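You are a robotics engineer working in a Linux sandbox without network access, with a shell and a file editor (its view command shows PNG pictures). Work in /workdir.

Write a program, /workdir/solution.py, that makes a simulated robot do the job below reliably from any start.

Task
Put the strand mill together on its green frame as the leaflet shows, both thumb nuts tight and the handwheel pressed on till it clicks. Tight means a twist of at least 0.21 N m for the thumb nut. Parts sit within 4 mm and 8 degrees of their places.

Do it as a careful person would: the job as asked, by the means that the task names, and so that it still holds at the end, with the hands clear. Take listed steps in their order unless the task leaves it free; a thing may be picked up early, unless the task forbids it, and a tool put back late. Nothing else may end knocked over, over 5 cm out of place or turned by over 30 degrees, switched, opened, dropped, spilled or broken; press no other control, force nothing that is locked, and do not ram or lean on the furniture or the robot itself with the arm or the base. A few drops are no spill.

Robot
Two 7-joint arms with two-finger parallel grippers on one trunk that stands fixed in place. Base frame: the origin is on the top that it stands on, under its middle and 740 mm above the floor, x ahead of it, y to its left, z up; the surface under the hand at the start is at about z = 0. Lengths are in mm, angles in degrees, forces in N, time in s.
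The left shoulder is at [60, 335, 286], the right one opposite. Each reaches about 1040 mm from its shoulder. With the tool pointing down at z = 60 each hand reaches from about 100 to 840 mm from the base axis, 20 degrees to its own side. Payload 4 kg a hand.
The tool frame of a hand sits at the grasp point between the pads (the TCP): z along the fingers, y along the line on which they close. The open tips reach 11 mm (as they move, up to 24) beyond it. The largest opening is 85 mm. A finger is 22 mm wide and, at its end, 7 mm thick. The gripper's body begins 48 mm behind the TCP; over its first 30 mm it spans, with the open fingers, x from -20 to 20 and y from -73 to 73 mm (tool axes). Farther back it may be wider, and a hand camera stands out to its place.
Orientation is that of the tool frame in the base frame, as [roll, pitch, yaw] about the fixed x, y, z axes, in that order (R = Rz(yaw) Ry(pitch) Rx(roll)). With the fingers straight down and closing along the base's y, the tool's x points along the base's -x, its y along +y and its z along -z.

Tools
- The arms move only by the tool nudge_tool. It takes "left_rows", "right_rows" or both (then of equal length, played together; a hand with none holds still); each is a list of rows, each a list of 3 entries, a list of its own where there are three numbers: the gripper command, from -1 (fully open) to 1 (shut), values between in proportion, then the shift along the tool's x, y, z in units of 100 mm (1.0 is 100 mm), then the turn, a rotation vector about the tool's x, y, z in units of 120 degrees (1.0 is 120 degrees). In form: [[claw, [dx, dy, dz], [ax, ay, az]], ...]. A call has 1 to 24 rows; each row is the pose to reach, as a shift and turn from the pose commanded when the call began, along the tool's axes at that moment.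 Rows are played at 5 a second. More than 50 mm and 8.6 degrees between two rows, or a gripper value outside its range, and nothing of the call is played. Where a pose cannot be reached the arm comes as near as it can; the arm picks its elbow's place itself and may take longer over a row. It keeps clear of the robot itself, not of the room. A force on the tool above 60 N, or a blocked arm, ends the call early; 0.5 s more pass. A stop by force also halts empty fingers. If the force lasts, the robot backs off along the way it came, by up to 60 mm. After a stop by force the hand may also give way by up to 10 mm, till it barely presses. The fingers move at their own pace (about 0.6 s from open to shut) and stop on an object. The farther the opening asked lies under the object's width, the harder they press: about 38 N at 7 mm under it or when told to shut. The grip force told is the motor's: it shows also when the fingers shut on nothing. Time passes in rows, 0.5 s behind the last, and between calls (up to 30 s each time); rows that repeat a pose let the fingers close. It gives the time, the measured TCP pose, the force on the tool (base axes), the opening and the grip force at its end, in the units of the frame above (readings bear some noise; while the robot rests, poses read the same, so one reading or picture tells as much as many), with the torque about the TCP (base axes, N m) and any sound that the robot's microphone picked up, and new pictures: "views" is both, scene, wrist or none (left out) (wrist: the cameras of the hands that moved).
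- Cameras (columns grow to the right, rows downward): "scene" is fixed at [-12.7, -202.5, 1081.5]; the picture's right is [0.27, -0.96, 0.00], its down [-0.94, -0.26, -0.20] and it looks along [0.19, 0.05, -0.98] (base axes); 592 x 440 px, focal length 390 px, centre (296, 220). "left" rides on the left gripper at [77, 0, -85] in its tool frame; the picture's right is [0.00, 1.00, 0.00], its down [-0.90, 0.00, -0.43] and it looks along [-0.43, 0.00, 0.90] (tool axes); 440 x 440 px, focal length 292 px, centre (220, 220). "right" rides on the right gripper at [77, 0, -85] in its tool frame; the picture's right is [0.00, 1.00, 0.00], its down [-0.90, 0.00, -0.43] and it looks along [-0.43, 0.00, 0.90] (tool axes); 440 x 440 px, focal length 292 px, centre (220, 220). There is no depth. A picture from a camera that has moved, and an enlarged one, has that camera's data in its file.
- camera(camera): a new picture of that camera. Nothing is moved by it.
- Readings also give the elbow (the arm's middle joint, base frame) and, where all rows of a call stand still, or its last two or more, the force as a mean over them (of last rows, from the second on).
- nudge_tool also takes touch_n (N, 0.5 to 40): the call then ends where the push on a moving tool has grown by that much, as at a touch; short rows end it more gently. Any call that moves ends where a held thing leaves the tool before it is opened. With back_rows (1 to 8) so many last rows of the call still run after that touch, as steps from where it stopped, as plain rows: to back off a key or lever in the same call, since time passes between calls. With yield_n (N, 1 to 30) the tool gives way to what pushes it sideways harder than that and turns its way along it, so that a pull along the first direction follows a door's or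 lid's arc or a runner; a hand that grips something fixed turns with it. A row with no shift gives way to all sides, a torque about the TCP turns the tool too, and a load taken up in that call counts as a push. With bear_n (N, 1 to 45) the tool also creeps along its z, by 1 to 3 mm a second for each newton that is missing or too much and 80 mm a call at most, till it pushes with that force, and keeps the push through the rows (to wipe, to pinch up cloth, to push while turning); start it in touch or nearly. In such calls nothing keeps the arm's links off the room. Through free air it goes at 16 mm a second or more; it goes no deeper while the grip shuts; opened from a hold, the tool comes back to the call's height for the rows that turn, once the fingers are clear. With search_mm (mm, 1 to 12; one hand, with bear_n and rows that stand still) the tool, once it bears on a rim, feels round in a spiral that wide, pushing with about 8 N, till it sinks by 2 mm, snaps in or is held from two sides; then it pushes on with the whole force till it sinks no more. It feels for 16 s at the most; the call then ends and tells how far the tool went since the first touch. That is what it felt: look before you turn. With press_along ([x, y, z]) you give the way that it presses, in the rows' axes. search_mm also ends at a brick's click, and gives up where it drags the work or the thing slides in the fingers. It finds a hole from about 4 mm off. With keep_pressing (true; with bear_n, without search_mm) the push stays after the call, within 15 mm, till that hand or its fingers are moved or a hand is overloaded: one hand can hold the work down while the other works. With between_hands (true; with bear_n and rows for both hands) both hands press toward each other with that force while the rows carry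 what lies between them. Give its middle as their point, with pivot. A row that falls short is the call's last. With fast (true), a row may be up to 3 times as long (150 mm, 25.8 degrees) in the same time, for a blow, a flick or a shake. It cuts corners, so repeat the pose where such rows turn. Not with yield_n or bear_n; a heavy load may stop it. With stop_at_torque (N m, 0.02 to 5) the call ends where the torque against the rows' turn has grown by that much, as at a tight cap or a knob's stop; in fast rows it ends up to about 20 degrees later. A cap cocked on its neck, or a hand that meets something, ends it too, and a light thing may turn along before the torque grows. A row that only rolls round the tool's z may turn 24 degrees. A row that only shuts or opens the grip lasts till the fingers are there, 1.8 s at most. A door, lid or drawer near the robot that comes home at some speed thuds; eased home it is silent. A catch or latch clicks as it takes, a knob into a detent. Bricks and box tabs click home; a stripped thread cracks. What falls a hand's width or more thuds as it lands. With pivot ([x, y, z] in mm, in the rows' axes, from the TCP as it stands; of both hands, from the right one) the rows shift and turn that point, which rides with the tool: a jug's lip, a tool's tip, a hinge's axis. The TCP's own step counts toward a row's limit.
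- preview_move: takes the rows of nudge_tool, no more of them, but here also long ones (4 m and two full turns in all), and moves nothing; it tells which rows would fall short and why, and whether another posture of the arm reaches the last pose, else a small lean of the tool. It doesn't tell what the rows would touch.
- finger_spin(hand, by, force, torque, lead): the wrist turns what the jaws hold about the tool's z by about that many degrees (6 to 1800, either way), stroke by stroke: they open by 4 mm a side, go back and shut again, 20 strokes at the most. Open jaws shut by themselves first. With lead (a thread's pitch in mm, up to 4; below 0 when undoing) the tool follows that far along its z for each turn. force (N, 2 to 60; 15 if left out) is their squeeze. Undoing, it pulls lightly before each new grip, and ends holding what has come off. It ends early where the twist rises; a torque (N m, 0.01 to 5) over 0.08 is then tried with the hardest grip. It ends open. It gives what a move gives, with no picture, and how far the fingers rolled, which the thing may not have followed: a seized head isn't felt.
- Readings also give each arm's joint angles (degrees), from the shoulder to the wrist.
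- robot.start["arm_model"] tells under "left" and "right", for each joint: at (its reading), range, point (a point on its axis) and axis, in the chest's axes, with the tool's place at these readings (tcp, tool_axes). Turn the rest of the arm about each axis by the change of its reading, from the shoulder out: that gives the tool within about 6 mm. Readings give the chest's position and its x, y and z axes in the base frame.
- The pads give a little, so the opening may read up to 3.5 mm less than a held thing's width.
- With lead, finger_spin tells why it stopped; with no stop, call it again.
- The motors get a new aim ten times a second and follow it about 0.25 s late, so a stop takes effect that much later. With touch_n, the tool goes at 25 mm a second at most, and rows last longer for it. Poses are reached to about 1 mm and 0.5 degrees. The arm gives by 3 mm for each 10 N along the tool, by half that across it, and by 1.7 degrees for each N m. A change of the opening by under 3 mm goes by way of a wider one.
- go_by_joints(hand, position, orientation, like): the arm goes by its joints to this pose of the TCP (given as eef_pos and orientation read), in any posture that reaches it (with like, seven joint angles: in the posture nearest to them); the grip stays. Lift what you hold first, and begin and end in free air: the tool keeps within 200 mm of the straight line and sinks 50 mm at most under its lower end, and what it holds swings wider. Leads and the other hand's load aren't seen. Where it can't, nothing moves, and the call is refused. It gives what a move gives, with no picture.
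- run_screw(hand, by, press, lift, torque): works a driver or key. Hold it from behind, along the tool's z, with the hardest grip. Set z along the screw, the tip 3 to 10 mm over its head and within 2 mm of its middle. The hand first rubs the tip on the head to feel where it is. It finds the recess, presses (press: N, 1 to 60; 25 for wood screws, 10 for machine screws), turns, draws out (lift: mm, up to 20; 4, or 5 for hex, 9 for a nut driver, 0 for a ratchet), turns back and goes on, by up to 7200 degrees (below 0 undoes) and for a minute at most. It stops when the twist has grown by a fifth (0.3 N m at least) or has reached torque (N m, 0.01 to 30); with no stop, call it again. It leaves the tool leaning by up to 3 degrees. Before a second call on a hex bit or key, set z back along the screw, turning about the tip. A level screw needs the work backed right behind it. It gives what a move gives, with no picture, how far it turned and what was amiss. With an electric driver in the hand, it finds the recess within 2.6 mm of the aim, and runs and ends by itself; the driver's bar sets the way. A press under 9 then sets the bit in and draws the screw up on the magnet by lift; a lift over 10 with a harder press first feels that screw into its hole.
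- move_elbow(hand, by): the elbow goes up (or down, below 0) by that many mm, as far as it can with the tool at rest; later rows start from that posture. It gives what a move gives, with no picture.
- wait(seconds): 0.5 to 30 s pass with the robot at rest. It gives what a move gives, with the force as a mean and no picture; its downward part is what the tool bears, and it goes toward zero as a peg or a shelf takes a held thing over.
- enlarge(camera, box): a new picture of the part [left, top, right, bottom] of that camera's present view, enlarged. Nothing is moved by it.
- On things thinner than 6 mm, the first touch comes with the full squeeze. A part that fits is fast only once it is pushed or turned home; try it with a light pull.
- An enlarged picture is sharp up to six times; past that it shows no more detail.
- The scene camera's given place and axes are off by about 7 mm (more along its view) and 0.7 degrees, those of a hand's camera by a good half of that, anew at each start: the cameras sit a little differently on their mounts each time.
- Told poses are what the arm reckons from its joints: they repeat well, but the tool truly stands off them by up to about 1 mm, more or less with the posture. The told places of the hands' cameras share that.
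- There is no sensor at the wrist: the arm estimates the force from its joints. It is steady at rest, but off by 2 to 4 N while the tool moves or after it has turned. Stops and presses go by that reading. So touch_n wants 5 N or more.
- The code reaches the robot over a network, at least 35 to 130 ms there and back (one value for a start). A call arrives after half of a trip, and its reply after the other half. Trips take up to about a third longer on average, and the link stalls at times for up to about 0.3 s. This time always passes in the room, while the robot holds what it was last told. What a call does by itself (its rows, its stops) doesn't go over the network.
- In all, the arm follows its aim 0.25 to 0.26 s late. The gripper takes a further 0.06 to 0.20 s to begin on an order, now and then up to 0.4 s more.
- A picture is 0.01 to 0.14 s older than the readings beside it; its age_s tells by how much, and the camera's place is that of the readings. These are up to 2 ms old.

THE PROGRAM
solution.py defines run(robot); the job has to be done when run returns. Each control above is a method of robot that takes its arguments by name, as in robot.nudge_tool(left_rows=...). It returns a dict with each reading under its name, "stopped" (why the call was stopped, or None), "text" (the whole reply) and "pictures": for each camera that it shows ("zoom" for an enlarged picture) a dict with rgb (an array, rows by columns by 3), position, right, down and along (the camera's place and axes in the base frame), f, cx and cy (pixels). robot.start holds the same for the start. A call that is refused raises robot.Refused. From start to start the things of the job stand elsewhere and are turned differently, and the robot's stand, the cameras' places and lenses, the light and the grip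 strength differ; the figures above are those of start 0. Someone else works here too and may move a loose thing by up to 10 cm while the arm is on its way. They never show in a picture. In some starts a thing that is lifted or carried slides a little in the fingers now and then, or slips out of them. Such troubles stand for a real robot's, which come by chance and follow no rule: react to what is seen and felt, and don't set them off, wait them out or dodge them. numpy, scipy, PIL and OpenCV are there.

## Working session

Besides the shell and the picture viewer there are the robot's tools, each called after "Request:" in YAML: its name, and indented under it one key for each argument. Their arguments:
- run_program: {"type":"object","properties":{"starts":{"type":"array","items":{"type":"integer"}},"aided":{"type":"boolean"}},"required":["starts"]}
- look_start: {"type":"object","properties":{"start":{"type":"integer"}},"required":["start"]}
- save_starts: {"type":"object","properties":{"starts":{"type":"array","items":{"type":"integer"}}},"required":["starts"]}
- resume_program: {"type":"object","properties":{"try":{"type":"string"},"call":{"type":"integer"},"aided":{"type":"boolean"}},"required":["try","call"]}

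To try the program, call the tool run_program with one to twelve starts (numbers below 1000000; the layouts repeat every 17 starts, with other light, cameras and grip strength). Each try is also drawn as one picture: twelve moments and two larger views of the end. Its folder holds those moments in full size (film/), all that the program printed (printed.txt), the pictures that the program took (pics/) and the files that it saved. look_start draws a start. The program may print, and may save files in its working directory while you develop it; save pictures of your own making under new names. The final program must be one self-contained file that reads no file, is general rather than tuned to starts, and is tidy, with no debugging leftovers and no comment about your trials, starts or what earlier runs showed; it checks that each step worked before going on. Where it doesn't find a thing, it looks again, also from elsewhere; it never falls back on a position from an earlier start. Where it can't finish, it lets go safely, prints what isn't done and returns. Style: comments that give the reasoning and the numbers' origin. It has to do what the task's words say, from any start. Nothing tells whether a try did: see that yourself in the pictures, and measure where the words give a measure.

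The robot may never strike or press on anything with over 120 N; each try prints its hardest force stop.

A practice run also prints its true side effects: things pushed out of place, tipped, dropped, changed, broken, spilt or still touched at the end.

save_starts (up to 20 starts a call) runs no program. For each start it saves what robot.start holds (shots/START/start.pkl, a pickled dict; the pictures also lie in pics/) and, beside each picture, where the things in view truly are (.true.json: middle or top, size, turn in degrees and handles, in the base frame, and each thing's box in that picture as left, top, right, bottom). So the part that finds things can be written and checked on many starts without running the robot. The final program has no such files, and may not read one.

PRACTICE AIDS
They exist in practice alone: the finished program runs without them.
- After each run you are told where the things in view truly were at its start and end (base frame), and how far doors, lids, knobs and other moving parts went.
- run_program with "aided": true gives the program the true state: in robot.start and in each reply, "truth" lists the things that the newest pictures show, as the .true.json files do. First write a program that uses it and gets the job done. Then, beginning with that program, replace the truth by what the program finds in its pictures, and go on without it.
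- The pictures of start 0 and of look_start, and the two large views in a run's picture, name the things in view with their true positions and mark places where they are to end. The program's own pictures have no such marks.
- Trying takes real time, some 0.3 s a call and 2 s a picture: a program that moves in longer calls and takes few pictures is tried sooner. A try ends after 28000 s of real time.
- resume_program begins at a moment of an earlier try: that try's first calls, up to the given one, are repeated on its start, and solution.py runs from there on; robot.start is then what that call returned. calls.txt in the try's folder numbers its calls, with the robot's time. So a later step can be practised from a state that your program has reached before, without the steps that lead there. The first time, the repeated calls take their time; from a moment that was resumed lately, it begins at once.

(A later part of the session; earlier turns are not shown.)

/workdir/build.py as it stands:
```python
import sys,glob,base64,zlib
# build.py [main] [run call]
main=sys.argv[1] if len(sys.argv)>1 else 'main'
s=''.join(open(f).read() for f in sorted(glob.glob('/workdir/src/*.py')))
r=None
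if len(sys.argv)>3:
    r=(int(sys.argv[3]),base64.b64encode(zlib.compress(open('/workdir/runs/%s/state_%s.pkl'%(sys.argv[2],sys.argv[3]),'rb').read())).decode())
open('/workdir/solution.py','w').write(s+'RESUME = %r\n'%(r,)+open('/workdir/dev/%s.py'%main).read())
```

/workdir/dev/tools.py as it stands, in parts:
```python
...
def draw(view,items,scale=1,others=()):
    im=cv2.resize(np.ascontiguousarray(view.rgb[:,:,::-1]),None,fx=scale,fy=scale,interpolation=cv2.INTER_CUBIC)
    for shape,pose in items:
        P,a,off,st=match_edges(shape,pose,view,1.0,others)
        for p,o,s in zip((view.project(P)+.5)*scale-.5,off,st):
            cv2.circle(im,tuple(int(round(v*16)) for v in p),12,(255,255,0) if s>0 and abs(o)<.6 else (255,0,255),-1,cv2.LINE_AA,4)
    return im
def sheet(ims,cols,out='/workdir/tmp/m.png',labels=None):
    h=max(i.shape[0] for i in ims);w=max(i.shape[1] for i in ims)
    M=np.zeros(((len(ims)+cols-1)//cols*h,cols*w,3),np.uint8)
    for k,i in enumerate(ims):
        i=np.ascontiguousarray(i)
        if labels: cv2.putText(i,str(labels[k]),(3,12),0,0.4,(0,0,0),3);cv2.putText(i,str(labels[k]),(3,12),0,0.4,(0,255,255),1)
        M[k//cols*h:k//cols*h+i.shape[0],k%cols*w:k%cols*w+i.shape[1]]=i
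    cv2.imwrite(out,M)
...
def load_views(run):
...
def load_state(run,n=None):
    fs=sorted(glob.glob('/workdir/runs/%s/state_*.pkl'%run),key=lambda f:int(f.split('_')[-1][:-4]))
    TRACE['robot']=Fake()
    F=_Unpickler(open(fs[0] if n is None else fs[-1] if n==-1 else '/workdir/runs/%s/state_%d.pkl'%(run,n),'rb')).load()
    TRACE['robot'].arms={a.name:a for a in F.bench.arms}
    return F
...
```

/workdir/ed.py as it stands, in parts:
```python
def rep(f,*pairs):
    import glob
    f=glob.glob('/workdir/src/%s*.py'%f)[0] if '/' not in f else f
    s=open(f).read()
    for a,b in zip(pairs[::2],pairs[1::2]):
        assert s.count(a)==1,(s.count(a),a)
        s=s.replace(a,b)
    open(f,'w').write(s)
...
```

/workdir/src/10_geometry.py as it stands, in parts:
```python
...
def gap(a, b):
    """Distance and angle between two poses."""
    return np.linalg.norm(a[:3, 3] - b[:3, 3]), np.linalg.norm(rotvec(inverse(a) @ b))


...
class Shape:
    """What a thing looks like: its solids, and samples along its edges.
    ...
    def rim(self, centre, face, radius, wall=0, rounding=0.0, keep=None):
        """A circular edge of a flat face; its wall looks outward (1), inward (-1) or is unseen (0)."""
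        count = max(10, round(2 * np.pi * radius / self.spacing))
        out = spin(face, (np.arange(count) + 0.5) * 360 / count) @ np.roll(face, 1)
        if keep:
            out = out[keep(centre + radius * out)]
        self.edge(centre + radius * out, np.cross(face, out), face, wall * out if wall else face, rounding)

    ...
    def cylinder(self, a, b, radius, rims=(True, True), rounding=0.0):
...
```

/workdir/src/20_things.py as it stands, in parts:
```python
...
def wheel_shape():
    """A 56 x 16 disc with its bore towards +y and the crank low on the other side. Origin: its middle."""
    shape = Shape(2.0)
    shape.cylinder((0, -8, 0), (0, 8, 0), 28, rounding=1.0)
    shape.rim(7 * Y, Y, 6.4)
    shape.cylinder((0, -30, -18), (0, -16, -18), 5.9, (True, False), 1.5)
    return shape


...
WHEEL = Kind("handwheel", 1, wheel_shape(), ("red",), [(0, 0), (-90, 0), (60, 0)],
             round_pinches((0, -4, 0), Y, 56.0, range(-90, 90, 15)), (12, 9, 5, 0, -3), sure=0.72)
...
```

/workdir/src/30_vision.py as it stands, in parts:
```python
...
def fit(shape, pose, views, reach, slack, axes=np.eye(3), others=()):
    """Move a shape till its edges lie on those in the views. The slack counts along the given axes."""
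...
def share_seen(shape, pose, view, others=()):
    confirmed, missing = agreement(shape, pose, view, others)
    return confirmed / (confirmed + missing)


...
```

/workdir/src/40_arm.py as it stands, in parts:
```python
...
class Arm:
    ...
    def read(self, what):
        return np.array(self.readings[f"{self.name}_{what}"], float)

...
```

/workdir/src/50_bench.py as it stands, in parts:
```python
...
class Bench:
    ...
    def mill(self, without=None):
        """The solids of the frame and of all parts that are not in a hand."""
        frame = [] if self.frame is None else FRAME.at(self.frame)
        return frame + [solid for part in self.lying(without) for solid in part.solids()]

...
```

```bash
cd /workdir && cat src/70_job.py src/80_run.py dev/main.py
```

```text
# ---------------------------------------------------------------------------
# The job.
# ---------------------------------------------------------------------------

LIGHT_TOUCH = 7.0   # N; the force reading wanders by up to 4 N while the tool moves
FIRM_TOUCH = 12.0   # N; more than a part needs to slide down its posts
# A nut is tight from 0.21 N m on. The wrist misjudges a twist by about 0.1 N m, so the last turn goes on till
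# the pads are about to slip, which is still too little to strip the thread.
SNUG, TIGHT = 0.30, 0.45
TRIES = 10          # setbacks allowed in one step


class Fitter:
    def __init__(self, robot):
        self.bench = Bench(robot)
        self.seats = leaflet_steps()

    # -- one step -----------------------------------------------------------

    def persist(self, name, step, *arguments):
        """Keep at a step, with the hands freed after each setback. Tells whether it went through."""
        for _ in range(TRIES):
            try:
                self.free_hands()
                step(*arguments)
            except Trouble as trouble:
                print(f"{name}: {trouble}")
                trace("TROUBLE", str(trouble))
            else:
                print(f"{name}: done")
                return True
        return False

    def complete(self, seat):
        """One step of the leaflet. It takes up to four carries, and more if other parts are in the way."""
        for _ in range(8):
            if seat.part:
                return self.finish(seat)
            self.advance(seat)
        raise Trouble(f"the {seat.kind.name} does not come to lie right")

    def advance(self, seat):
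        """Carry one part: into the seat if that can be done, else out of the way or to where it is easier to take."""
        bench = self.bench
        bench.find_parts()
        loose = [part for part in bench.lying() if not part.fitted]
        parts = [part for part in loose if part.kind is seat.kind]
        if not parts:
            raise Trouble(f"no {seat.kind.name} is to be seen")
        place = (bench.frame @ seat.place)[:3, 3]
        part = min(parts, key=lambda part: (round(seat.kind.tip_over(part.pose, seat.place) / 90), not self.in_the_way(part),
                                            np.linalg.norm(part.centre - place)))
        stray = next((other for other in loose if other is not part and self.in_the_way(other)), None)
        bench.inspect(stray or part)
        planner = Planner(bench, stray or part)
        if stray:
            own = [later for later in self.seats if later.kind is stray.kind and not later.part]
            seat = min(own, key=lambda later: stray.kind.tip_over(stray.pose, later.place))
        elif plan := planner.carry(part.pose, seat.ways(bench.frame), seat.lean):
            self.take(plan)
            self.install(plan, seat)
            return
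        plan = planner.stopover(seat)
        if not plan:
            raise Trouble(f"no grip reaches the {planner.kind.name}")
        self.take(plan)
        self.set_down(plan.arm, plan.way)
        del plan.part.tried[-2:]

    def in_the_way(self, part):
        """Whether a part lies on the frame's base, where the growing mill would shut it in."""
        zone = Solid((*BASE_SIZE / 2, 200), self.bench.frame)
        return Obstacles([zone]).clearance(apply(part.pose, part.kind.skin)) < 0

    def finish(self, seat):
        """Tighten the seat's part if it is a nut, and see that it sits in its place."""
        bench, part = self.bench, seat.part
        try:
            if part.kind is NUT:
                self.tighten(part, bench.frame @ seat.place)
            if not any(self.sits(part, arm) for arm in bench.close_ups(part, 3)):
                part.lose(part.centre)
                raise Trouble(f"the {part.kind.name} does not sit in its place")
        finally:
            seat.part = part if part.fitted else None
        seat.done = True

    def sits(self, part, arm):
        """Whether this hand's camera sees a fitted part within the 4 mm and 8 degrees that the task allows."""
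        kind, others = part.kind, self.bench.mill(part)
        view = arm.look(part.centre, 2 * kind.radius + 30)
        # The wheel is free to turn with its roller.
        places = [part.pose @ turn(Y, roll) for roll in (range(0, 360, 10) if kind is WHEEL else [0])]
        fits = [(fit(kind.shape, place, [view], 3, (2,) * 6, others=others), place) for place in places]
        pose, place = max(fits, key=lambda match: share_seen(kind.shape, match[0], view, others))
        trace("confirm", kind.name, inverse(part.pose) @ pose, share_seen(kind.shape, pose, view, others), view=view, found=(kind, pose), others=others)
        return share_seen(kind.shape, pose, view, others) > kind.sure - 0.1 and np.less(gap(pose, place), (4, 8)).all()

    # -- taking and setting down --------------------------------------------

    def go_to(self, arm, tools):
        """Travel to the first of these tool poses, in a posture that also serves for the rest."""
        posture = self.bench.posture_for(arm, tools, self.bench.obstacles(arm))
        if not posture:
            raise Trouble(f"the {arm.name} arm does not reach")
        self.bench.travel(arm, posture[1])

    def take(self, plan):
        arm, part, grip = plan.arm, plan.part, plan.grip
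        kind, others = part.kind, self.bench.mill(part)
        trace("plan", kind.name, arm.name, grip.tool, grip.width, plan.opening, lean_of(part.pose @ grip.tool), lean_of(plan.way[-1] @ grip.tool), plan.way[-1])
        part.tried += [(arm, part.pose @ grip.tool), (arm, plan.way[-1] @ grip.tool)]
        arm.open_to(plan.opening)
        self.go_to(arm, [backed_off(part.pose @ grip.tool, HOVER), part.pose @ grip.tool])
        # The last look is from just over the part, so that it cannot be moved unnoticed.
        for height in (HOVER - 10, 45):
            unless(arm.slide(backed_off(part.pose @ grip.tool, height), 15))
            view = arm.look(part.centre, 2 * kind.radius + 30)
            pose = fit(kind.shape, part.pose, [view], 2.5, (2, 2, 0.7, 0.5, 0.5, 2), others=others)
            trace("approach", height, pose, share_seen(kind.shape, pose, view, others), view=view, found=(kind, pose), others=others)
            if share_seen(kind.shape, pose, view, others) < 0.5 or gap(pose, part.pose)[0] > 4:
                raise Trouble(f"the {kind.name} is not seen where it lay")
            part.pose = pose
        tool = part.pose @ grip.tool
        if arm.slide(tool, 4, touch_n=LIGHT_TOUCH) and gap(arm.pose, tool)[0] > 2:
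            raise Trouble(f"a finger met something beside the {kind.name}")
        arm.open_to(0)
        trace("shut", arm.width, grip.width, arm.pose, tool, arm.read("wrist_force"))
        # The pads give by up to 3.5 mm.
        if not grip.width - 4.5 < arm.width < grip.width + 2:
            arm.open_to(plan.opening)
            raise Trouble(f"the fingers did not close squarely on the {kind.name}")
        arm.held, arm.hold, arm.pinch = part, inverse(grip.tool), arm.width
        unless(arm.slide(backed_off(tool, 25), 5, touch_n=2 * FIRM_TOUCH) or arm.slide(backed_off(tool, HOVER)))
        self.check_hold(arm)

    def check_hold(self, arm):
        """Measure how the part now sits in the fingers: the pads leave it free to slide and swivel between them."""
        kind = arm.held.kind
        if not arm.is_holding():
            raise Trouble(f"the {kind.name} has slipped out of the fingers")
        view, others = arm.look(apply(arm.pose @ arm.hold, kind.middle), 2 * kind.radius + 40), self.bench.mill()
        fits = [fit(kind.shape, arm.pose @ shift(x, 0, z) @ turn(Y, swivel) @ arm.hold, [view], 3, (4, 0.7, 4, 1, 6, 1),
                    arm.pose[:3, :3], others) for x, z, swivel in itertools.product((0, -6, 6), (0, -5, 5, 10), (0, -18, 18))]
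        # The less a fit departs from the last hold, the more it is believed.
        best = max(fits, key=lambda pose: share_seen(kind.shape, pose, view, others) - sum(gap(pose, arm.pose @ arm.hold)) / 200)
        trace("hold", inverse(arm.pose) @ best @ inverse(arm.hold), [share_seen(kind.shape, pose, view, others) for pose in (best, fits[0])], arm.width, view=view, found=(kind, best), others=others)
        if share_seen(kind.shape, best, view, others) < kind.sure - 0.12:
            raise Trouble(f"the {kind.name} has shifted in the fingers")
        arm.hold = inverse(arm.pose) @ best
        return view

    def set_down(self, arm, way):
        """Lower the held part onto the table till it touches, let go and rise."""
        self.go_to(arm, [step @ inverse(arm.hold) for step in way])
        unless(arm.slide(shift(z=45) @ way[-1] @ inverse(arm.hold)))
        with contextlib.suppress(Trouble):      # a part that cannot be made out is set down by touch alone
            self.check_hold(arm)
        tool = way[-1] @ inverse(arm.hold)
        if not arm.slide(shift(z=5) @ tool, 4, touch_n=LIGHT_TOUCH):
            arm.slide(shift(z=-3) @ tool, 1, touch_n=LIGHT_TOUCH)
        trace("set down", arm.pose, tool, arm.read("wrist_force"))
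        part, as_planned = arm.held, arm.is_holding() and gap(arm.pose, tool)[0] < 5
        self.let_go(arm, way[-1])
        if not as_planned:
            part.lose(part.centre)
        unless(arm.slide(backed_off(arm.aim, 40), 12))
        arm.withdraw()

    @staticmethod
    def let_go(arm, pose):
        arm.open_to(arm.pinch + 2 + 2 * RELEASE_GAP)
        arm.held.pose, arm.held = pose, None

    def free_hands(self):
        """After a setback, get both hands empty and back up in free air."""
        for arm in self.bench.arms:
            if arm.held:
                arm.open_to(0)      # gives fingers that have lost their part the time to shut
                if not arm.is_holding():
                    arm.held.lose(arm.pose[:3, 3])
                    arm.held = None
            arm.withdraw()
            if arm.held:
                way = Planner(self.bench, arm.held).way_aside(arm)
                self.set_down(arm, way or [shift(z=HOVER) @ arm.held.pose, arm.held.pose])

    def let_down(self):
        """The last resort for a hand that gets nowhere: lower its part straight down till it rests, and let go."""
        for arm in self.bench.arms:
            with contextlib.suppress(Trouble):
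                if arm.held:
                    arm.slide(shift(z=-arm.aim[2, 3]) @ arm.aim, 4, touch_n=LIGHT_TOUCH)
                    self.let_go(arm, arm.pose @ arm.hold)
                arm.withdraw()

    # -- fitting ------------------------------------------------------------

    def sight(self, arm, way):
        """The tool poses for a way into the mill, corrected by where this hand sees the frame from here.

        The held part is measured from the same place, so the errors of arm and camera cancel. Height and tilt
        are known better than they can be seen from above.
        """
        bench = self.bench
        views = [self.check_hold(arm), arm.look()]
        others = [solid for part in bench.lying() for solid in part.solids()] + arm.held.kind.shape.at(arm.pose @ arm.hold)
        frame = fit(FRAME, bench.frame, views, 4, (1.5, 1.5, 0.1, 0.02, 0.02, 0.3), others=others)
        trace("sight", inverse(bench.frame) @ frame, share_seen(FRAME, frame, views[1], others), view=views[1], found=(FRAME, frame), others=others)
        # The obstacles are grown by 1.5 mm, which a part that has slid may use up.
        if not hand_fits(bench.obstacles(arm), [way[-1] @ inverse(arm.hold)], arm.pinch, -2.0):
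            raise Trouble(f"the {arm.held.kind.name} has slid too far in the fingers")
        return [frame @ inverse(bench.frame) @ step @ inverse(arm.hold) for step in way]

    def install(self, plan, seat):
        arm, part, way = plan.arm, plan.part, plan.way
        if part.kind is NUT:        # it only slips over the plain end of its post
            way = [way[0], shift(z=THREAD_LENGTH) @ way[-1]]
        self.go_to(arm, [step @ inverse(arm.hold) for step in way])
        (self.press_on if part.kind is WHEEL else self.lower_in)(arm, way)
        self.let_go(arm, way[-1])
        part.fitted, seat.part = True, part
        if part.kind is WHEEL:
            unless(arm.slide(pose_of((way[1] - way[2])[:3, 3]) @ arm.aim, 5))
        if part.kind is not NUT:
            unless(arm.slide(backed_off(arm.aim, arm.hover[2] + 25 - arm.aim[2, 3]), 12))
        if part.kind is WHEEL and not arm.has_clicked():
            part.fitted, seat.part = False, None
            raise Trouble("the handwheel has come loose again")

    def feel_in(self, arm, home, along):
        """Move the held part in till the tool is home, feeling round for the hole wherever it bears on a rim.

        The holes have under 1 mm of play, less than the arm can be aimed. Tells whether it got there.
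        """
        def left():
            return (home[:3, 3] - arm.pose[:3, 3]) @ along

        arm.slide(pose_of(3 * along) @ home, 2.5, touch_n=LIGHT_TOUCH)
        for _ in range(3):
            before = left()
            trace("felt", inverse(self.bench.frame) @ arm.pose @ arm.hold, before, arm.read("wrist_force"))
            if before < 2.5 or not arm.is_holding():
                break
            arm.push(along, 10, 2, search_mm=4)
            if left() > before - 2:
                break
        if left() >= 2.5 or not arm.is_holding():
            # The tool also stops short if the part has slid out of the fingers a little.
            place = home @ arm.hold
            self.check_hold(arm)
            home = place @ inverse(arm.hold)
        return left() < 2.5

    def lower_in(self, arm, way):
        """Lower the held part over the posts, or between them, till it sits."""
        for _ in range(3):
            over, home = self.sight(arm, way)
            unless(arm.slide(shift(z=-4) @ over, 5))
            try:
                if self.feel_in(arm, home, -Z):
                    return
            except Trouble:
                if not arm.is_holding():
                    return      # let slip on the way down, it has most likely fallen into place; that is checked next
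            unless(arm.slide(shift(z=over[2, 3] - arm.aim[2, 3]) @ arm.aim, 5, touch_n=2 * FIRM_TOUCH))
        raise Trouble(f"the {arm.held.kind.name} does not go down")

    def press_on(self, arm, way):
        """Bring the held wheel down beside the roller's stub, feel its bore onto it and push till it clicks."""
        along = self.bench.frame[:3, 1]
        for _ in range(3):
            over, beside, home = self.sight(arm, way)
            place = home @ arm.hold
            unless(arm.slide(beside, 5, touch_n=FIRM_TOUCH))
            self.check_hold(arm)
            home = place @ inverse(arm.hold)
            unless(arm.slide(pose_of(-18 * along) @ home, 3))
            arm.heard = ""
            with contextlib.suppress(Trouble):
                if self.feel_in(arm, home, along) and not arm.has_clicked():
                    arm.push(along, 20)
            if arm.has_clicked():
                return
            unless(arm.slide(pose_of((beside - arm.aim)[:3, 3] @ along * along) @ arm.aim, 3, touch_n=2 * FIRM_TOUCH)
                   or arm.slide(over, 12))
        raise Trouble("the handwheel does not click")

    def tighten(self, nut, place):
        """Run a nut that has been set on its post down the thread and tighten it."""
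        arm = self.hand_round(nut)
        # Six turns take it down. The strokes leave the hand a little askew, so it is set straight every other turn.
        for _ in range(7):
            tight = arm.twirl(800, SNUG)
            self.square_up(arm, nut)
            if tight and nut.pose[2, 3] < place[2, 3] + THREAD_LENGTH / 2 + 1:
                arm.twirl(40, TIGHT)
                nut.pose = place
                unless(arm.slide(shift(z=55) @ arm.aim, 12))
                return
            if tight:
                arm.twirl(-400, None)       # it binds before it is down: start the thread anew
                self.square_up(arm, nut)
        raise Trouble("the nut does not come tight")

    def hand_round(self, nut):
        """Have a hand's open fingers round a nut on its post. Gives that arm."""
        bench = self.bench
        arm = min(bench.arms, key=lambda arm: gap(arm.pose, nut.pose)[0])
        if gap(arm.pose, nut.pose)[0] > 70:
            for arm in bench.handiest(nut.centre):
                if bench.view_from(arm, [pose_of(nut.centre + 65 * Z, pointing_down(yaw)) for yaw in range(0, 360, 45)]):
                    break
            else:
                raise Trouble("no hand reaches the nut")
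        self.square_up(arm, nut)
        return arm

    def square_up(self, arm, nut):
        """Find a nut on its post and bring the open fingers upright round it."""
        arm.open_to(42)
        view = arm.look(nut.centre, 70)
        guesses = [fit(NUT.shape, shift(z=-drop) @ nut.pose, [view], 2, (1, 1, 3, 0.2, 0.2, 0.2)) for drop in (0, -2, 2, 4)]
        nut.pose = max(guesses, key=lambda guess: share_seen(NUT.shape, guess, view))
        trace("nut", inverse(self.bench.frame) @ nut.pose, inverse(nut.pose) @ arm.pose, share_seen(NUT.shape, nut.pose, view), view=view, found=(NUT, nut.pose))
        if share_seen(NUT.shape, nut.pose, view) < 0.6:
            nut.lose(nut.centre)
            raise Trouble("the nut is not on its post")
        # The fingertips end 3 mm over the plate when the nut is down.
        unless(arm.slide(pose_of(nut.pose[:3, 3] + (tip_reach(28) - 12) * Z, axes_along(-Z, arm.aim[:3, 0])), 8))


def run(robot):
    fitter = Fitter(robot)
    if fitter.persist("looking round", fitter.bench.survey):
        for seat in fitter.seats:
            if not fitter.persist(seat.name, fitter.complete, seat):
                break       # each step rests on the one before
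    if not fitter.persist("hands clear", fitter.bench.park_both):
        fitter.let_down()
    undone = [seat.name for seat in fitter.seats if not seat.done]
    print(f"NOT DONE: {', '.join(undone)}" if undone else "The strand mill is together.")

class _Pickler(pickle.Pickler):
    def persistent_id(self, o):
        if isinstance(o, Kind): return ("kind", o.name)
        if o is TRACE.get("robot"): return ("robot", 0)
        if isinstance(o, type) and globals().get(o.__name__) is o and o.__name__ != "Rotation": return ("class", o.__name__)
        return None


class _Unpickler(pickle.Unpickler):
    def persistent_load(self, p):
        return {k.name: k for k in KINDS}[p[1]] if p[0] == "kind" else TRACE["robot"] if p[0] == "robot" else globals()[p[1]]


class _Counted:
    def __init__(self, robot):
        self._r, self.n, self.start, self.Refused = robot, 0, robot.start, robot.Refused

    def __getattr__(self, name):
        def call(**k):
            self.n += 1
            r = getattr(self._r, name)(**k)
            if r.get("stopped") or r.get("heard") or name == "finger_spin":
                trace("call", self.n, name, (r["stopped"] or "").split("; the comm")[0], [l for l in r["text"].split("\n") if not l.startswith(("left", "right", "chest", "clock", "stopped"))])
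            return r
        return call


def _save(fitter, name):
    fitter.bench.arms[0].readings.pop("pictures", None)
    with open(name, "wb") as f:
        _Pickler(f).dump(fitter)


_real_run = run


def run(robot):
    TRACE["file"] = open("trace.txt", "w")
    TRACE["robot"] = robot = _Counted(robot)
    _init, _free, _persist, made = Fitter.__init__, Fitter.free_hands, Fitter.persist, []
    def init(self, robot):
        made.append(self)
        if not RESUME:
            return _init(self, robot)
        import base64, io, zlib
        self.__dict__ = _Unpickler(io.BytesIO(zlib.decompress(base64.b64decode(RESUME[1])))).load().__dict__
        robot.n = RESUME[0]
        for a in self.bench.parts:
            for k, v in Part(a.kind).__dict__.items(): a.__dict__.setdefault(k, v)
        for a, new in zip(self.seats, leaflet_steps()):
            new.part, new.done = a.part, a.done; a.__dict__ = new.__dict__
    def free_hands(self):
        _save(self, "state_%d.pkl" % robot.n)
        trace("try", robot.n)
        _free(self)
    def persist(self, name, step, *a):
        if a and a[0].done or RESUME and name == "looking round":
            return True
        if a: trace("STEP", name, robot.n, self.bench.arms[0].readings["clock"])
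        return _persist(self, name, step, *a)
    Fitter.__init__, Fitter.free_hands, Fitter.persist = init, free_hands, persist
    if "experiment" in globals():
        experiment(Fitter(robot), robot)
    else:
        _real_run(robot)
    _save(made[0], "state_%d.pkl" % robot.n)
    trace("END", robot.n, made[0].bench.arms[0].readings["clock"], len([seat for seat in made[0].seats if not seat.done]), "undone")
```

```bash
cd /workdir && cat dev/tools.py && ls dev runs | tail -60 && cat tr.sh ed.py show.py
```

```text
import glob,pickle,sys,time,json
import numpy as np,cv2
np.set_printoptions(precision=2,suppress=True,linewidth=180)
for _f in sorted(glob.glob('/workdir/src/*.py')): exec(compile(open(_f).read(),_f,'exec'))
def draw(view,items,scale=1,others=()):
    im=cv2.resize(np.ascontiguousarray(view.rgb[:,:,::-1]),None,fx=scale,fy=scale,interpolation=cv2.INTER_CUBIC)
    for shape,pose in items:
        P,a,off,st=match_edges(shape,pose,view,1.0,others)
        for p,o,s in zip((view.project(P)+.5)*scale-.5,off,st):
            cv2.circle(im,tuple(int(round(v*16)) for v in p),12,(255,255,0) if s>0 and abs(o)<.6 else (255,0,255),-1,cv2.LINE_AA,4)
    return im
def sheet(ims,cols,out='/workdir/tmp/m.png',labels=None):
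    h=max(i.shape[0] for i in ims);w=max(i.shape[1] for i in ims)
    M=np.zeros(((len(ims)+cols-1)//cols*h,cols*w,3),np.uint8)
    for k,i in enumerate(ims):
        i=np.ascontiguousarray(i)
        if labels: cv2.putText(i,str(labels[k]),(3,12),0,0.4,(0,0,0),3);cv2.putText(i,str(labels[k]),(3,12),0,0.4,(0,255,255),1)
        M[k//cols*h:k//cols*h+i.shape[0],k%cols*w:k%cols*w+i.shape[1]]=i
    cv2.imwrite(out,M)
def pp(T): return '%s %s'%(T[:3,3].round(2),Rotation.from_matrix(T[:3,:3]).as_euler('xyz',degrees=True).round(2))
def dim_jac(make,dims,pose,view,P,A):
    from scipy.spatial import cKDTree
    eye=apply(inverse(pose),view.eye)
    p0=apply(pose,make(**dims).outline(eye)[0]);idx=cKDTree(p0).query(P)[1];J=[]
    for k in dims:
        for e in (1e-3,-1e-3):
            p1=apply(pose,make(**dict(dims,**{k:dims[k]+e})).outline(eye)[0])
            if len(p1)==len(p0): break
        J.append(((p1-p0)[idx]*A).sum(1)/e)
    return np.array(J).T.reshape(len(P),len(dims))
def measure(make,dims,poses,views,mounts,reaches,free_mount=True,slack=(.5,.1)):
    # views: (view, hand, pose index)
    n=len(views);nd=len(dims);o_m=6*len(poses);o_d=o_m+12;o_v=o_d+nd;N=o_v+6*n
    sl=[np.zeros(6) for v in views]
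    for reach in reaches:
        H=np.eye(N)*1e-3;g=np.zeros(N);rms=[]
        for i,(v,h,k) in enumerate(views):
            v.pose=nudged(v.told@mounts[h],sl[i])
            P,A,off,st=match_edges(make(**dims),poses[k],v,reach)
            w=edge_weights(off,st,reach)/.3**2/3
            J=np.zeros((len(P),N));J[:,6*k:6*k+6]=levers(P,A,poses[k][:3,3]);c=-levers(P,A,v.eye)
            m=o_m+6*(h=='right');R=v.pose[:3,:3]
            if free_mount: J[:,m:m+6]=np.hstack([c[:,:3]@R,c[:,3:]@R])
            J[:,o_v+6*i:o_v+6*i+6]=c
            if reach<=2.5 and nd: J[:,o_d:o_v]=dim_jac(make,dims,poses[k],v,P,A)
            H+=J.T@(J*w[:,None]);g+=J.T@(w*off);rms.append(np.median(abs(off[st>0])))
            pr=1/np.repeat([slack[0],np.radians(slack[1])],3)**2;s=slice(o_v+6*i,o_v+6*i+6)
            H[s,s]+=np.diag(pr);g[s]-=pr*sl[i]
        x=np.linalg.solve(H,g)
        poses=[nudged(p,x[6*k:6*k+6]) for k,p in enumerate(poses)]
        for j,h in enumerate(('left','right')): mounts[h]=mounts[h]@nudged(np.eye(4),x[o_m+6*j:o_m+6*j+6])
        dims={k:dims[k]+x[o_d+j] for j,k in enumerate(dims)}
        for i in range(n): sl[i]+=x[o_v+6*i:o_v+6*i+6]
    print('res',np.array(rms));print({k:round(float(v),2) for k,v in dims.items()})
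    for p in poses: print(pp(p))
    return dims,poses,mounts,np.array(sl)*[1,1,1,57.3,57.3,57.3]
def mk(cls,d):
    o=cls.__new__(cls);o.__dict__.update(d);return o
def load_views(run):
    out={}
    with open('/workdir/runs/%s/views.pkl'%run,'rb') as f:
        while True:
            try: d=pickle.load(f)
            except EOFError: break
            v=mk(View,d['view']);v.rgb=cv2.imdecode(v.rgb,1);v.smooth=cv2.GaussianBlur(v.rgb.astype(np.float32),(0,0),0.9)
            v.covers=[mk(Solid,s) for s in v.covers];d['view']=v
            d['others']=[mk(Solid,s) for s in d.get('others',[])]
            out[d['n']]=d
    return out
SHAPES={k.name:k.shape for k in KINDS};SHAPES['frame']=FRAME
KIND={k.name:k for k in KINDS}
def show(run,ns,cols=3,scale=1,marks=True):
    V=load_views(run) if isinstance(run,str) else run
    sheet([draw(V[n]['view'],[(SHAPES[V[n]['found'][0]],V[n]['found'][1])] if V[n]['found'] and marks else [],scale,V[n]['others']) for n in ns],cols,labels=['%d %s'%(n,V[n]['what']) for n in ns])
RESUME=None
exec(open('/workdir/dev/main.py').read())
class Fake:
    class Refused(Exception): pass
    def set(s,arm,q):
        T=arm.chain.forward(q)[2][0];n=arm.name
        return {n+'_eef_pos':T[:3,3],n+'_orientation':Rotation.from_matrix(T[:3,:3]).as_euler('xyz',degrees=True),n+'_joint angles':q,'stopped':None,'text':''}
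    def go_by_joints(s,hand,like,**k): return s.set(s.arms[hand],np.array(like))
def load_state(run,n=None):
    fs=sorted(glob.glob('/workdir/runs/%s/state_*.pkl'%run),key=lambda f:int(f.split('_')[-1][:-4]))
    TRACE['robot']=Fake()
    F=_Unpickler(open(fs[0] if n is None else fs[-1] if n==-1 else '/workdir/runs/%s/state_%d.pkl'%(run,n),'rb')).load()
    TRACE['robot'].arms={a.name:a for a in F.bench.arms}
    return F
def pic_view(f):
    d=json.load(open(f[:-4]+'.json'));d['rgb']=cv2.imread(f)[:,:,::-1].copy()
    told=pose_of(d['position'],Rotation.from_matrix(np.column_stack([d['right'],d['down'],d['along']])).as_matrix())
    tool=told@inverse(CAMERA)
    return View(d,told,np.eye(4),[s.at(tool) for s in hand_solids(85) if s.pose[2,3]>-85])
def calib_views(run):
    fs=sorted(glob.glob('/workdir/runs/%s/pics/*.png'%run));z=[i for i,f in enumerate(fs) if 'zoom' in f]
    n=next(k for k in range(1,len(z)) if z[k]!=z[k-1]+1)
    return [pic_view(fs[i]) for i in z[:n]]
def topview(b,spots=(),out='/workdir/tmp/m.png'):
    s=0.7;im=np.full((int(800*s),int(1400*s),3),255,np.uint8)
    px=lambda p:np.round(np.stack([(700-p[...,1])*s,(720-p[...,0])*s],-1)).astype(np.int32)
    for p in px(Map.GRID[::3,::3][b.bare[::3,::3]>1]): cv2.circle(im,tuple(int(v) for v in p),1,(200,220,240),-1)
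    for group,col in ((b.boards,(100,150,200)),(b.backdrop+b.clutter,(200,120,120)),(b.cradles,(0,100,150)),(b.mill(),(0,120,0)),(MAST+[a.column() for a in b.arms],(60,60,60))):
        for so in group: cv2.polylines(im,[cv2.convexHull(px(so.skin(max(5,so.half.max()/4))))],True,col,1)
    for k,p in enumerate(spots): cv2.putText(im,str(k),tuple(int(v) for v in px(p)+[-4,4]),0,0.5,(0,0,255),2)
    cv2.imwrite(out,im)
dev:
_exp.py
base0.py
collect.py
droptest.py
jobtest.py
main.py
survey.py
tools.py

runs:
002_start6
003_start4
004_start4
005_start4
006_start10
006_start13
006_start6
006_start9
007_start10
008_start4
009_start4
010_start4
011_start4
012_start4
013_start4
014_start4
015_start4
016_start4
017_start4
018_start4
019_start4
020_start4
021_start4
022_start4
023_start4
024_start0
024_start1
024_start2
024_start3
024_start5
024_start7
025_start0
025_start10
025_start11
025_start12
025_start13
025_start14
025_start15
025_start16
025_start6
025_start7
025_start8
025_start9
#!/bin/bash
# tr.sh runsuffix [grep pattern] [tail n]
d=$(ls -d /workdir/runs/*$1 | tail -1)
grep -E "${2:-.}" $d/trace.txt | sed 's/brass bearing block/B/g;s/black spacer block/S/g;s/ (cpu [0-9]*)//;s/the force on the tool changed by as much as was asked/touch/;s/-0\.0 /0 /g;s/ 0\.0 / 0 /g' | cut -c1-${4:-220} | tail -n ${3:-200}
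def rep(f,*pairs):
    import glob
    f=glob.glob('/workdir/src/%s*.py'%f)[0] if '/' not in f else f
    s=open(f).read()
    for a,b in zip(pairs[::2],pairs[1::2]):
        assert s.count(a)==1,(s.count(a),a)
        s=s.replace(a,b)
    open(f,'w').write(s)
def cut(f,a,b,new):
    import glob
    f=glob.glob('/workdir/src/%s*.py'%f)[0] if '/' not in f else f
    s=open(f).read();assert s.count(a)==1,(s.count(a),a)
    i=s.index(a);j=s.index(b,i+1) if b else len(s)
    open(f,'w').write(s[:i]+new+s[j:])
import sys
exec(open('/workdir/dev/tools.py').read())
run=sorted(glob.glob('/workdir/runs/*'+sys.argv[1]))[-1].split('/')[-1]
show(run,[int(n) for n in sys.argv[4:]],int(sys.argv[2]),abs(float(sys.argv[3])),float(sys.argv[3])>0)
```

```bash
cd /workdir && cat > tmp/wh.py <<'EOF'
exec(open('/workdir/dev/tools.py').read())
def ws(ro=1.0,cz=18,cr=5.9,by=7,br=6.4):
    shape = Shape(2.0)
    shape.cylinder((0, -8, 0), (0, 8, 0), 28, rounding=ro)
    if by: shape.rim(by * Y, Y, br)
    shape.cylinder((0, -30, -cz), (0, -16, -cz), cr, (True, False), 1.5)
    return shape
S={'old':ws(),'new':ws(1.6,17.6,5.8,0),'b64':ws(1.6,17.6,5.8,8,6.4),'b74':ws(1.6,17.6,5.8,8,7.4),'b80':ws(1.6,17.6,5.8,8,8.0)}
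res=collections.defaultdict(list)
for run in sorted(glob.glob('/workdir/runs/025_*')):
    V=load_views(run.split('/')[-1])
    for n,d in V.items():
        if d['found'] and d['found'][0]=='handwheel' and d['what'] in('hold','inspect','confirm','approach','search'):
            row=[]
            for k,s in S.items():
                p=fit(s,d['found'][1],[d['view']],2,(2,2,2,2,2,2),others=d['others'])
                row.append(share_seen(s,p,d['view'],d['others']))
            res[d['what']].append(row)
print(list(S))
for k,v in res.items(): print(k,len(v),np.mean(v,0),np.min(v,0))
EOF
python3 tmp/wh.py; for r in runs/025_*; do grep -A12 "STEP handwheel" $r/trace.txt >/dev/null && sed -n '/STEP handwheel/,$p' $r/trace.txt | grep -E '^hold' | cut -c1-110 | sed "s/^/${r#runs\/025_} /"; done
```

```text
['old', 'new', 'b64', 'b74', 'b80']
search 12 [0.91 0.88 0.88 0.88 0.88] [0.82 0.78 0.78 0.78 0.78]
inspect 20 [0.91 0.96 0.96 0.96 0.96] [0.76 0.84 0.84 0.84 0.84]
approach 20 [0.87 0.87 0.85 0.87 0.86] [0.77 0.75 0.68 0.75 0.7 ]
hold 30 [0.88 0.9  0.88 0.89 0.89] [0.56 0.56 0.49 0.47 0.47]
confirm 10 [0.89 0.9  0.9  0.9  0.9 ] [0.73 0.83 0.83 0.83 0.83]
start0 hold <-1.0 0.1 1.2 | 0.0 1.1 -0.2> [0.83 0.82 0.82 0.83 0.65 0.76 0.45 0.41] 55.40 #143 (cpu 197)
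start0 hold <-0.2 -0.1 0.2 | 0.0 0.1 -0.1> [0.91 0.90 0.90 0.90 0.90 0.91 0.45 0.26] 55.40 #144 (cpu 197)
start0 hold <1.8 -0.0 -1.6 | -0.1 -2.7 0.4> [0.57 0.57 0.56 0.56 0.56 0.41 0.20 0.21] 55.40 #146 (cpu 198)
start11 hold <-0.5 0.3 0.5 | 0.0 1.6 -0.2> [0.80 0.77 0.80 0.80 0.79 0.77 0.18 0.42] 55.60 #131 (cpu 147)
start11 hold <-0.1 -0.1 0.2 | 0.0 -0.1 -0.1> [0.88 0.85 0.85 0.85 0.88 0.82 0.40 0.45] 55.60 #132 (cpu 147)
start11 hold <1.6 0.0 -1.3 | 0.1 -2.6 -0.2> [0.68 0.68 0.65 0.65 0.55 0.61 0.46 0.25] 55.60 #134 (cpu 148)
start12 hold <-0.7 0.4 0.0 | -0.7 2.2 0.0> [0.92 0.88 0.92 0.92 0.89 0.92 0.48 0.90] 56.10 #129 (cpu 151)
start12 hold <-0.1 -0.0 0.1 | -0.3 0.5 0.1> [0.92 0.90 0.90 0.91 0.90 0.92 0.38 0.41] 56.10 #130 (cpu 151)
start12 hold <0.5 -0.2 -0.4 | -0.4 -0.8 -0.2> [0.95 0.95 0.90 0.90 0.88 0.92 0.48 0.42] 56.10 #132 (cpu 152)
start13 hold <0.1 0.2 -0.3 | 0.2 -0.5 -0.1> [0.94 0.94 0.94 0.88 0.94 0.91 0.40 0.45] 55.70 #190 (cpu 327)
start13 hold <0.1 -0.0 -0.0 | 0.0 -0.1 0.1> [0.92 0.91 0.92 0.93 0.92 0.92 0.39 0.47] 55.70 #191 (cpu 327)
start13 hold <0.1 -0.0 -0.2 | -0.0 -0.0 -0.1> [0.91 0.91 0.90 0.90 0.91 0.89 0.37 0.39] 55.70 #193 (cpu 328)
start14 hold <-1.3 -0.3 0.6 | 0.5 2.6 -0.5> [0.91 0.91 0.91 0.91 0.88 0.89 0.38 0.59] 55.50 #125 (cpu 144)
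start14 hold <0.2 0.0 -0.2 | -0.0 0.2 0.1> [0.93 0.91 0.91 0.93 0.88 0.90 0.34 0.57] 55.50 #126 (cpu 144)
start14 hold <1.1 0.0 -0.0 | 0.1 -3.4 -0.0> [0.93 0.91 0.90 0.91 0.93 0.91 0.32 0.51] 55.50 #128 (cpu 144)
start15 hold <-1.1 0.3 0.5 | -0.4 2.3 -0.1> [0.94 0.85 0.94 0.93 0.91 0.91 0.39 0.55] 56.00 #152 (cpu 175)
start15 hold <0.3 -0.0 -0.2 | -0.2 0.4 0.1> [0.92 0.92 0.90 0.91 0.90 0.90 0.36 0.50] 56.00 #153 (cpu 175)
start15 hold <0.2 -0.1 -0.2 | -0.3 -0.3 -0.1> [0.93 0.92 0.88 0.88 0.89 0.93 0.38 0.51] 56.00 #155 (cpu 175)
start16 hold <-1.4 0.3 -0.4 | -0.8 2.4 0.1> [0.93 0.91 0.90 0.90 0.87 0.93 0.32 0.35] 56.00 #153 (cpu 244)
start16 hold <-0.0 -0.1 0.0 | -0.2 0.6 -0.3> [0.91 0.91 0.85 0.87 0.89 0.91 0.33 0.48] 56.00 #154 (cpu 244)
start16 hold <0.1 -0.1 -0.2 | -0.6 -0.3 0.1> [0.91 0.90 0.89 0.88 0.87 0.91 0.71 0.47] 56.00 #156 (cpu 245)
start7 hold <0.3 0.3 -0.4 | 0.1 -0.6 -0.1> [0.94 0.94 0.88 0.89 0.94 0.88 0.35 0.38] 55.80 #138 (cpu 172)
start7 hold <0.1 0.0 -0.1 | 0.2 0.2 0.2> [0.92 0.92 0.92 0.92 0.91 0.92 0.37 0.50] 55.80 #139 (cpu 173)
start7 hold <0.2 0.1 -0.2 | 0.1 -0.3 -0.1> [0.94 0.93 0.93 0.94 0.93 0.89 0.37 0.44] 55.80 #141 (cpu 173)
start8 hold <-0.2 -0.1 -0.3 | 0.4 -0.9 -0.1> [0.94 0.94 0.92 0.91 0.93 0.90 0.40 0.49] 55.70 #160 (cpu 237)
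start8 hold <-1.4 -0.0 0.2 | 0.3 3.7 -0.1> [0.95 0.92 0.92 0.92 0.92 0.95 0.38 0.52] 55.70 #161 (cpu 237)
start8 hold <0.2 0.1 -0.2 | -0.2 -0.3 0.3> [0.94 0.94 0.88 0.89 0.87 0.94 0.72 0.51] 55.70 #163 (cpu 238)
start9 hold <-0.9 0.1 0.8 | 0.1 1.5 -0.7> [0.79 0.78 0.79 0.78 0.77 0.77 0.18 0.40] 56.00 #138 (cpu 164)
start9 hold <-0.1 0.0 0.1 | 0.0 -0.1 -0.1> [0.82 0.77 0.77 0.78 0.82 0.80 0.30 0.45] 56.00 #139 (cpu 165)
start9 hold <3.0 0.0 -2.0 | 0.1 -1.3 -0.1> [0.66 0.65 0.66 0.66 0.52 0.56 0.45 0.29] 56.00 #141 (cpu 165)
```

```bash
cd /workdir && cat > tmp/wh2.py <<'EOF'
exec(open('/workdir/dev/tools.py').read())
def ws(ro=1.0,cz=18,cr=5.9,by=7,br=6.4):
    shape = Shape(2.0)
    shape.cylinder((0, -8, 0), (0, 8, 0), 28, rounding=ro)
    if by: shape.rim(by * Y, Y, br)
    shape.cylinder((0, -30, -cz), (0, -16, -cz), cr, (True, False), 1.5)
    return shape
S={'old':ws(),'new':ws(1.6,17.6,5.8,0)}
ims=[];lab=[]
for run,ns in (('025_start0',(144,146)),('025_start11',(132,134)),('025_start9',(139,141))):
    V=load_views(run);F=load_state(run,-1);b=F.bench
    others=b.mill([p for p in b.parts if p.kind is WHEEL][0])
    for n in ns:
        d=V[n];row=[]
        for k,s in S.items():
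            p=fit(s,d['found'][1],[d['view']],3,(3,3,3,3,3,3),others=others)
            row.append(share_seen(s,p,d['view'],others))
        print(run,n,row)
        ims.append(draw(d['view'],[(s,p)],1,others));lab.append('%s %d'%(run,n))
sheet(ims[::2]+ims[1::2],3,labels=lab[::2]+lab[1::2])
EOF
python3 tmp/wh2.py
```

```text
025_start0 144 [np.float64(0.9022739735543752), np.float64(0.9209669865430259)]
025_start0 146 [np.float64(0.9677191749527725), np.float64(0.9841378825387792)]
025_start11 132 [np.float64(0.8479066637261324), np.float64(0.9203751587968433)]
025_start11 134 [np.float64(0.959058078951725), np.float64(0.9482442822973877)]
025_start9 139 [np.float64(0.7753974360257139), np.float64(0.94037047508603)]
025_start9 141 [np.float64(0.9015163913490715), np.float64(0.8801791422671963)]
```

View /workdir/tmp/m.png

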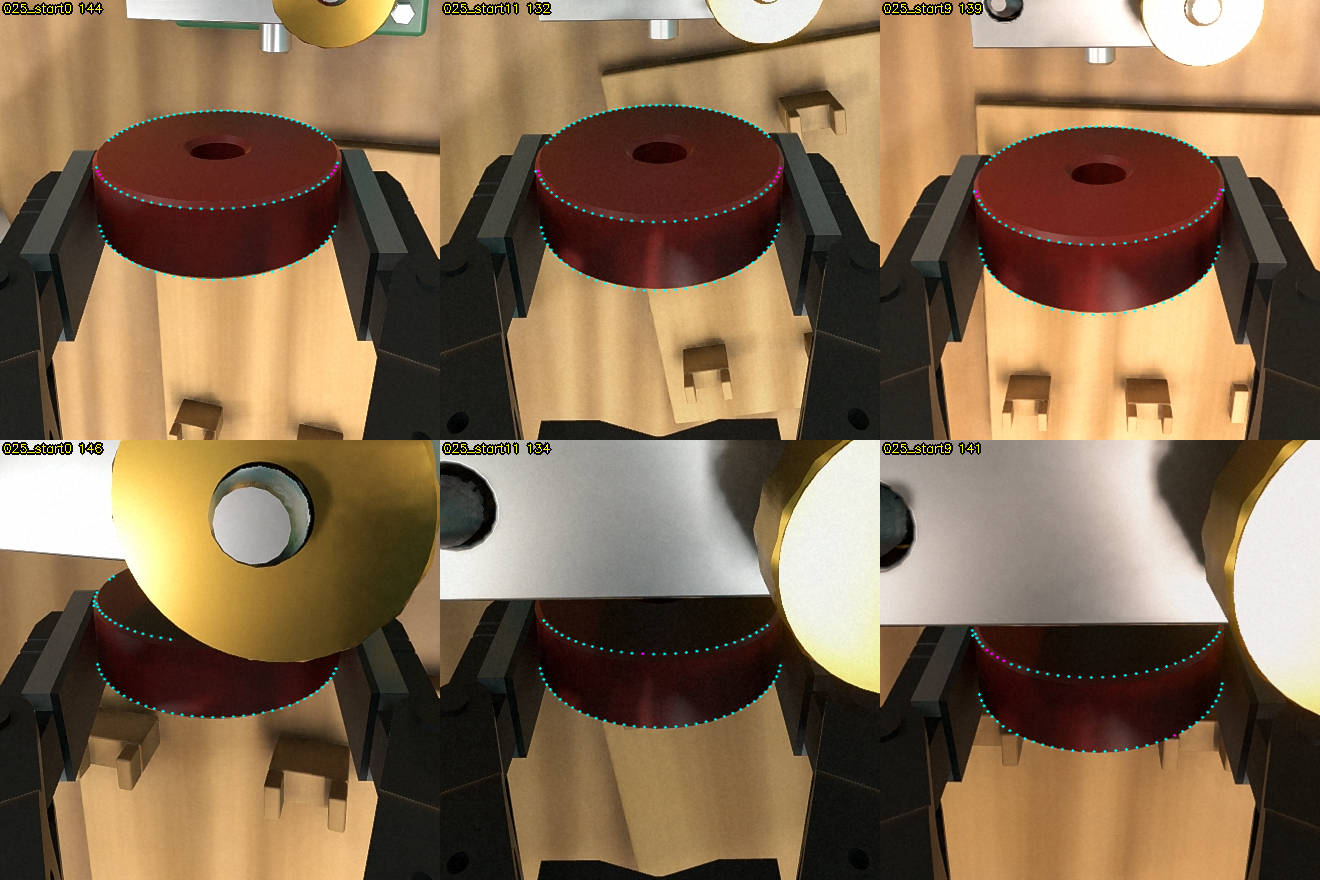

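```bash
cd /workdir && cp -r src src_025b && python3 - <<'EOF'
from ed import *
rep('20','''    shape.cylinder((0, -8, 0), (0, 8, 0), 28, rounding=1.0)
    shape.rim(7 * Y, Y, 6.4)
    shape.cylinder((0, -30, -18), (0, -16, -18), 5.9, (True, False), 1.5)''','''    shape.cylinder((0, -8, 0), (0, 8, 0), 28, rounding=1.5)
    shape.cylinder((0, -30, -17.6), (0, -16, -17.6), 5.8, (True, False), 1.5)''')
rep('70','''        # The less a fit departs from the last hold, the more it is believed.
        best = max(fits, key=lambda pose: share_seen(kind.shape, pose, view, others) - sum(gap(pose, arm.pose @ arm.hold)) / 200)
''','''        # Of fits that are about as good, the one that departs least from the last hold is believed.
        best = max(fits, key=lambda pose: share_seen(kind.shape, pose, view, others)
                   - min(sum(gap(pose, arm.pose @ arm.hold)) / 60, 0.1))
''')
EOF
cat dev/jobtest.py; timeout 500 python3 dev/jobtest.py start6 start10 2>&1 | tail -30; python3 build.py
```

```text
# whole job, planning and routes only
exec(open('/workdir/dev/tools.py').read())
import warnings;warnings.simplefilter('ignore')
def setw(arm,w): arm.opening=w;arm.readings[arm.name+'_grip_width']=w
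Arm.open_to=setw
def fake_take(self,plan):
    arm,part,grip=plan.arm,plan.part,plan.grip
    part.tried+=[(arm,part.pose@grip.tool),(arm,plan.way[-1]@grip.tool)]
    setw(arm,plan.opening);self.go_to(arm,[backed_off(part.pose@grip.tool,HOVER),part.pose@grip.tool])
    LOG.append('%s%s%d/%d%s'%(part.kind.name[:2] if part.kind is not CUR[0].kind else '',arm.name[0].upper(),round(lean_of(part.pose@grip.tool)),round(lean_of(plan.way[-1]@grip.tool)),'!%.0f'%grip.cost if grip.cost>=3.5 else ''))
    setw(arm,grip.width);arm.held,arm.hold,arm.pinch=part,inverse(grip.tool),grip.width
def fake_down(self,arm,way):
    self.go_to(arm,[s@inverse(arm.hold) for s in way]);k=arm.held.kind
    self.let_go(arm,k.tidied(nudged(way[-1],np.r_[np.random.normal(0,1,2),0,np.random.normal(0,.002,3)])))
def fake_install(self,plan,seat):
    arm=plan.arm;self.go_to(arm,[s@inverse(arm.hold) for s in plan.way]);self.let_go(arm,plan.way[-1]);plan.part.fitted=True;seat.part=plan.part
def fake_finish(self,seat):
    seat.done=True
    n=len(list(self.bench.close_ups(seat.part,3)))
    if n<3: LOG.append('fin%d'%n)
def fake_inspect(self,part):
    n=len(list(self.close_ups(part,2)))
    if n<2: LOG.append('views%d'%n)
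Fitter.take,Fitter.set_down,Fitter.install,Fitter.finish,Bench.inspect=fake_take,fake_down,fake_install,fake_finish,fake_inspect
Arm.withdraw=lambda s:None
_h=Arm.is_holding;Arm.is_holding=lambda s:s.held is not None
_g=grope
def grope(ends,*a):
    t=time.time();r=_g(ends,*a);LOG.append("grope%d(%.0fs)"%(len(r),time.time()-t)+("" if r else str(np.round(ends))));return r
for run in sys.argv[1:]:
    run=sorted(glob.glob('/workdir/runs/*'+run))[-1].split('/')[-1]
    n=next(int(l.split('(cpu')[0].split()[-2]) for l in open('/workdir/runs/%s/trace.txt'%run) if l.startswith('STEP'))
    F=load_state(run,n);F.seats=leaflet_steps();t=time.time();LOG=[];CUR=[None]
    for p in F.bench.parts: p.__dict__.setdefault('misses',0)
    for seat in F.seats:
        CUR[0]=seat
        for k in range(4):
            try: F.free_hands();F.complete(seat);break
            except Trouble as e: LOG.append('<<%s>>'%e)
        else: LOG.append('FAIL');break
        LOG.append('|')
    print(run,*LOG,'%.0fs'%(time.time()-t),flush=True)
025_start6 blR6/15 R10/10 L5/5 | R0/0 | R4/5 | L15/15 | R0/0 | R0/0 | L0/0 | L0/0 | L2/0 | L0/0 | R0/0 | R10/10 | 31s
025_start10 R18/5 | R0/0 | L0/0 | L5/5 | L0/0 | L2/0 | R15/15 | L3/0 L0/0 | L0/0 | R0/0 | R10/10 grope8(0s) L60/30 grope8(0s) L0/0 | L10/10 | 24s
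```

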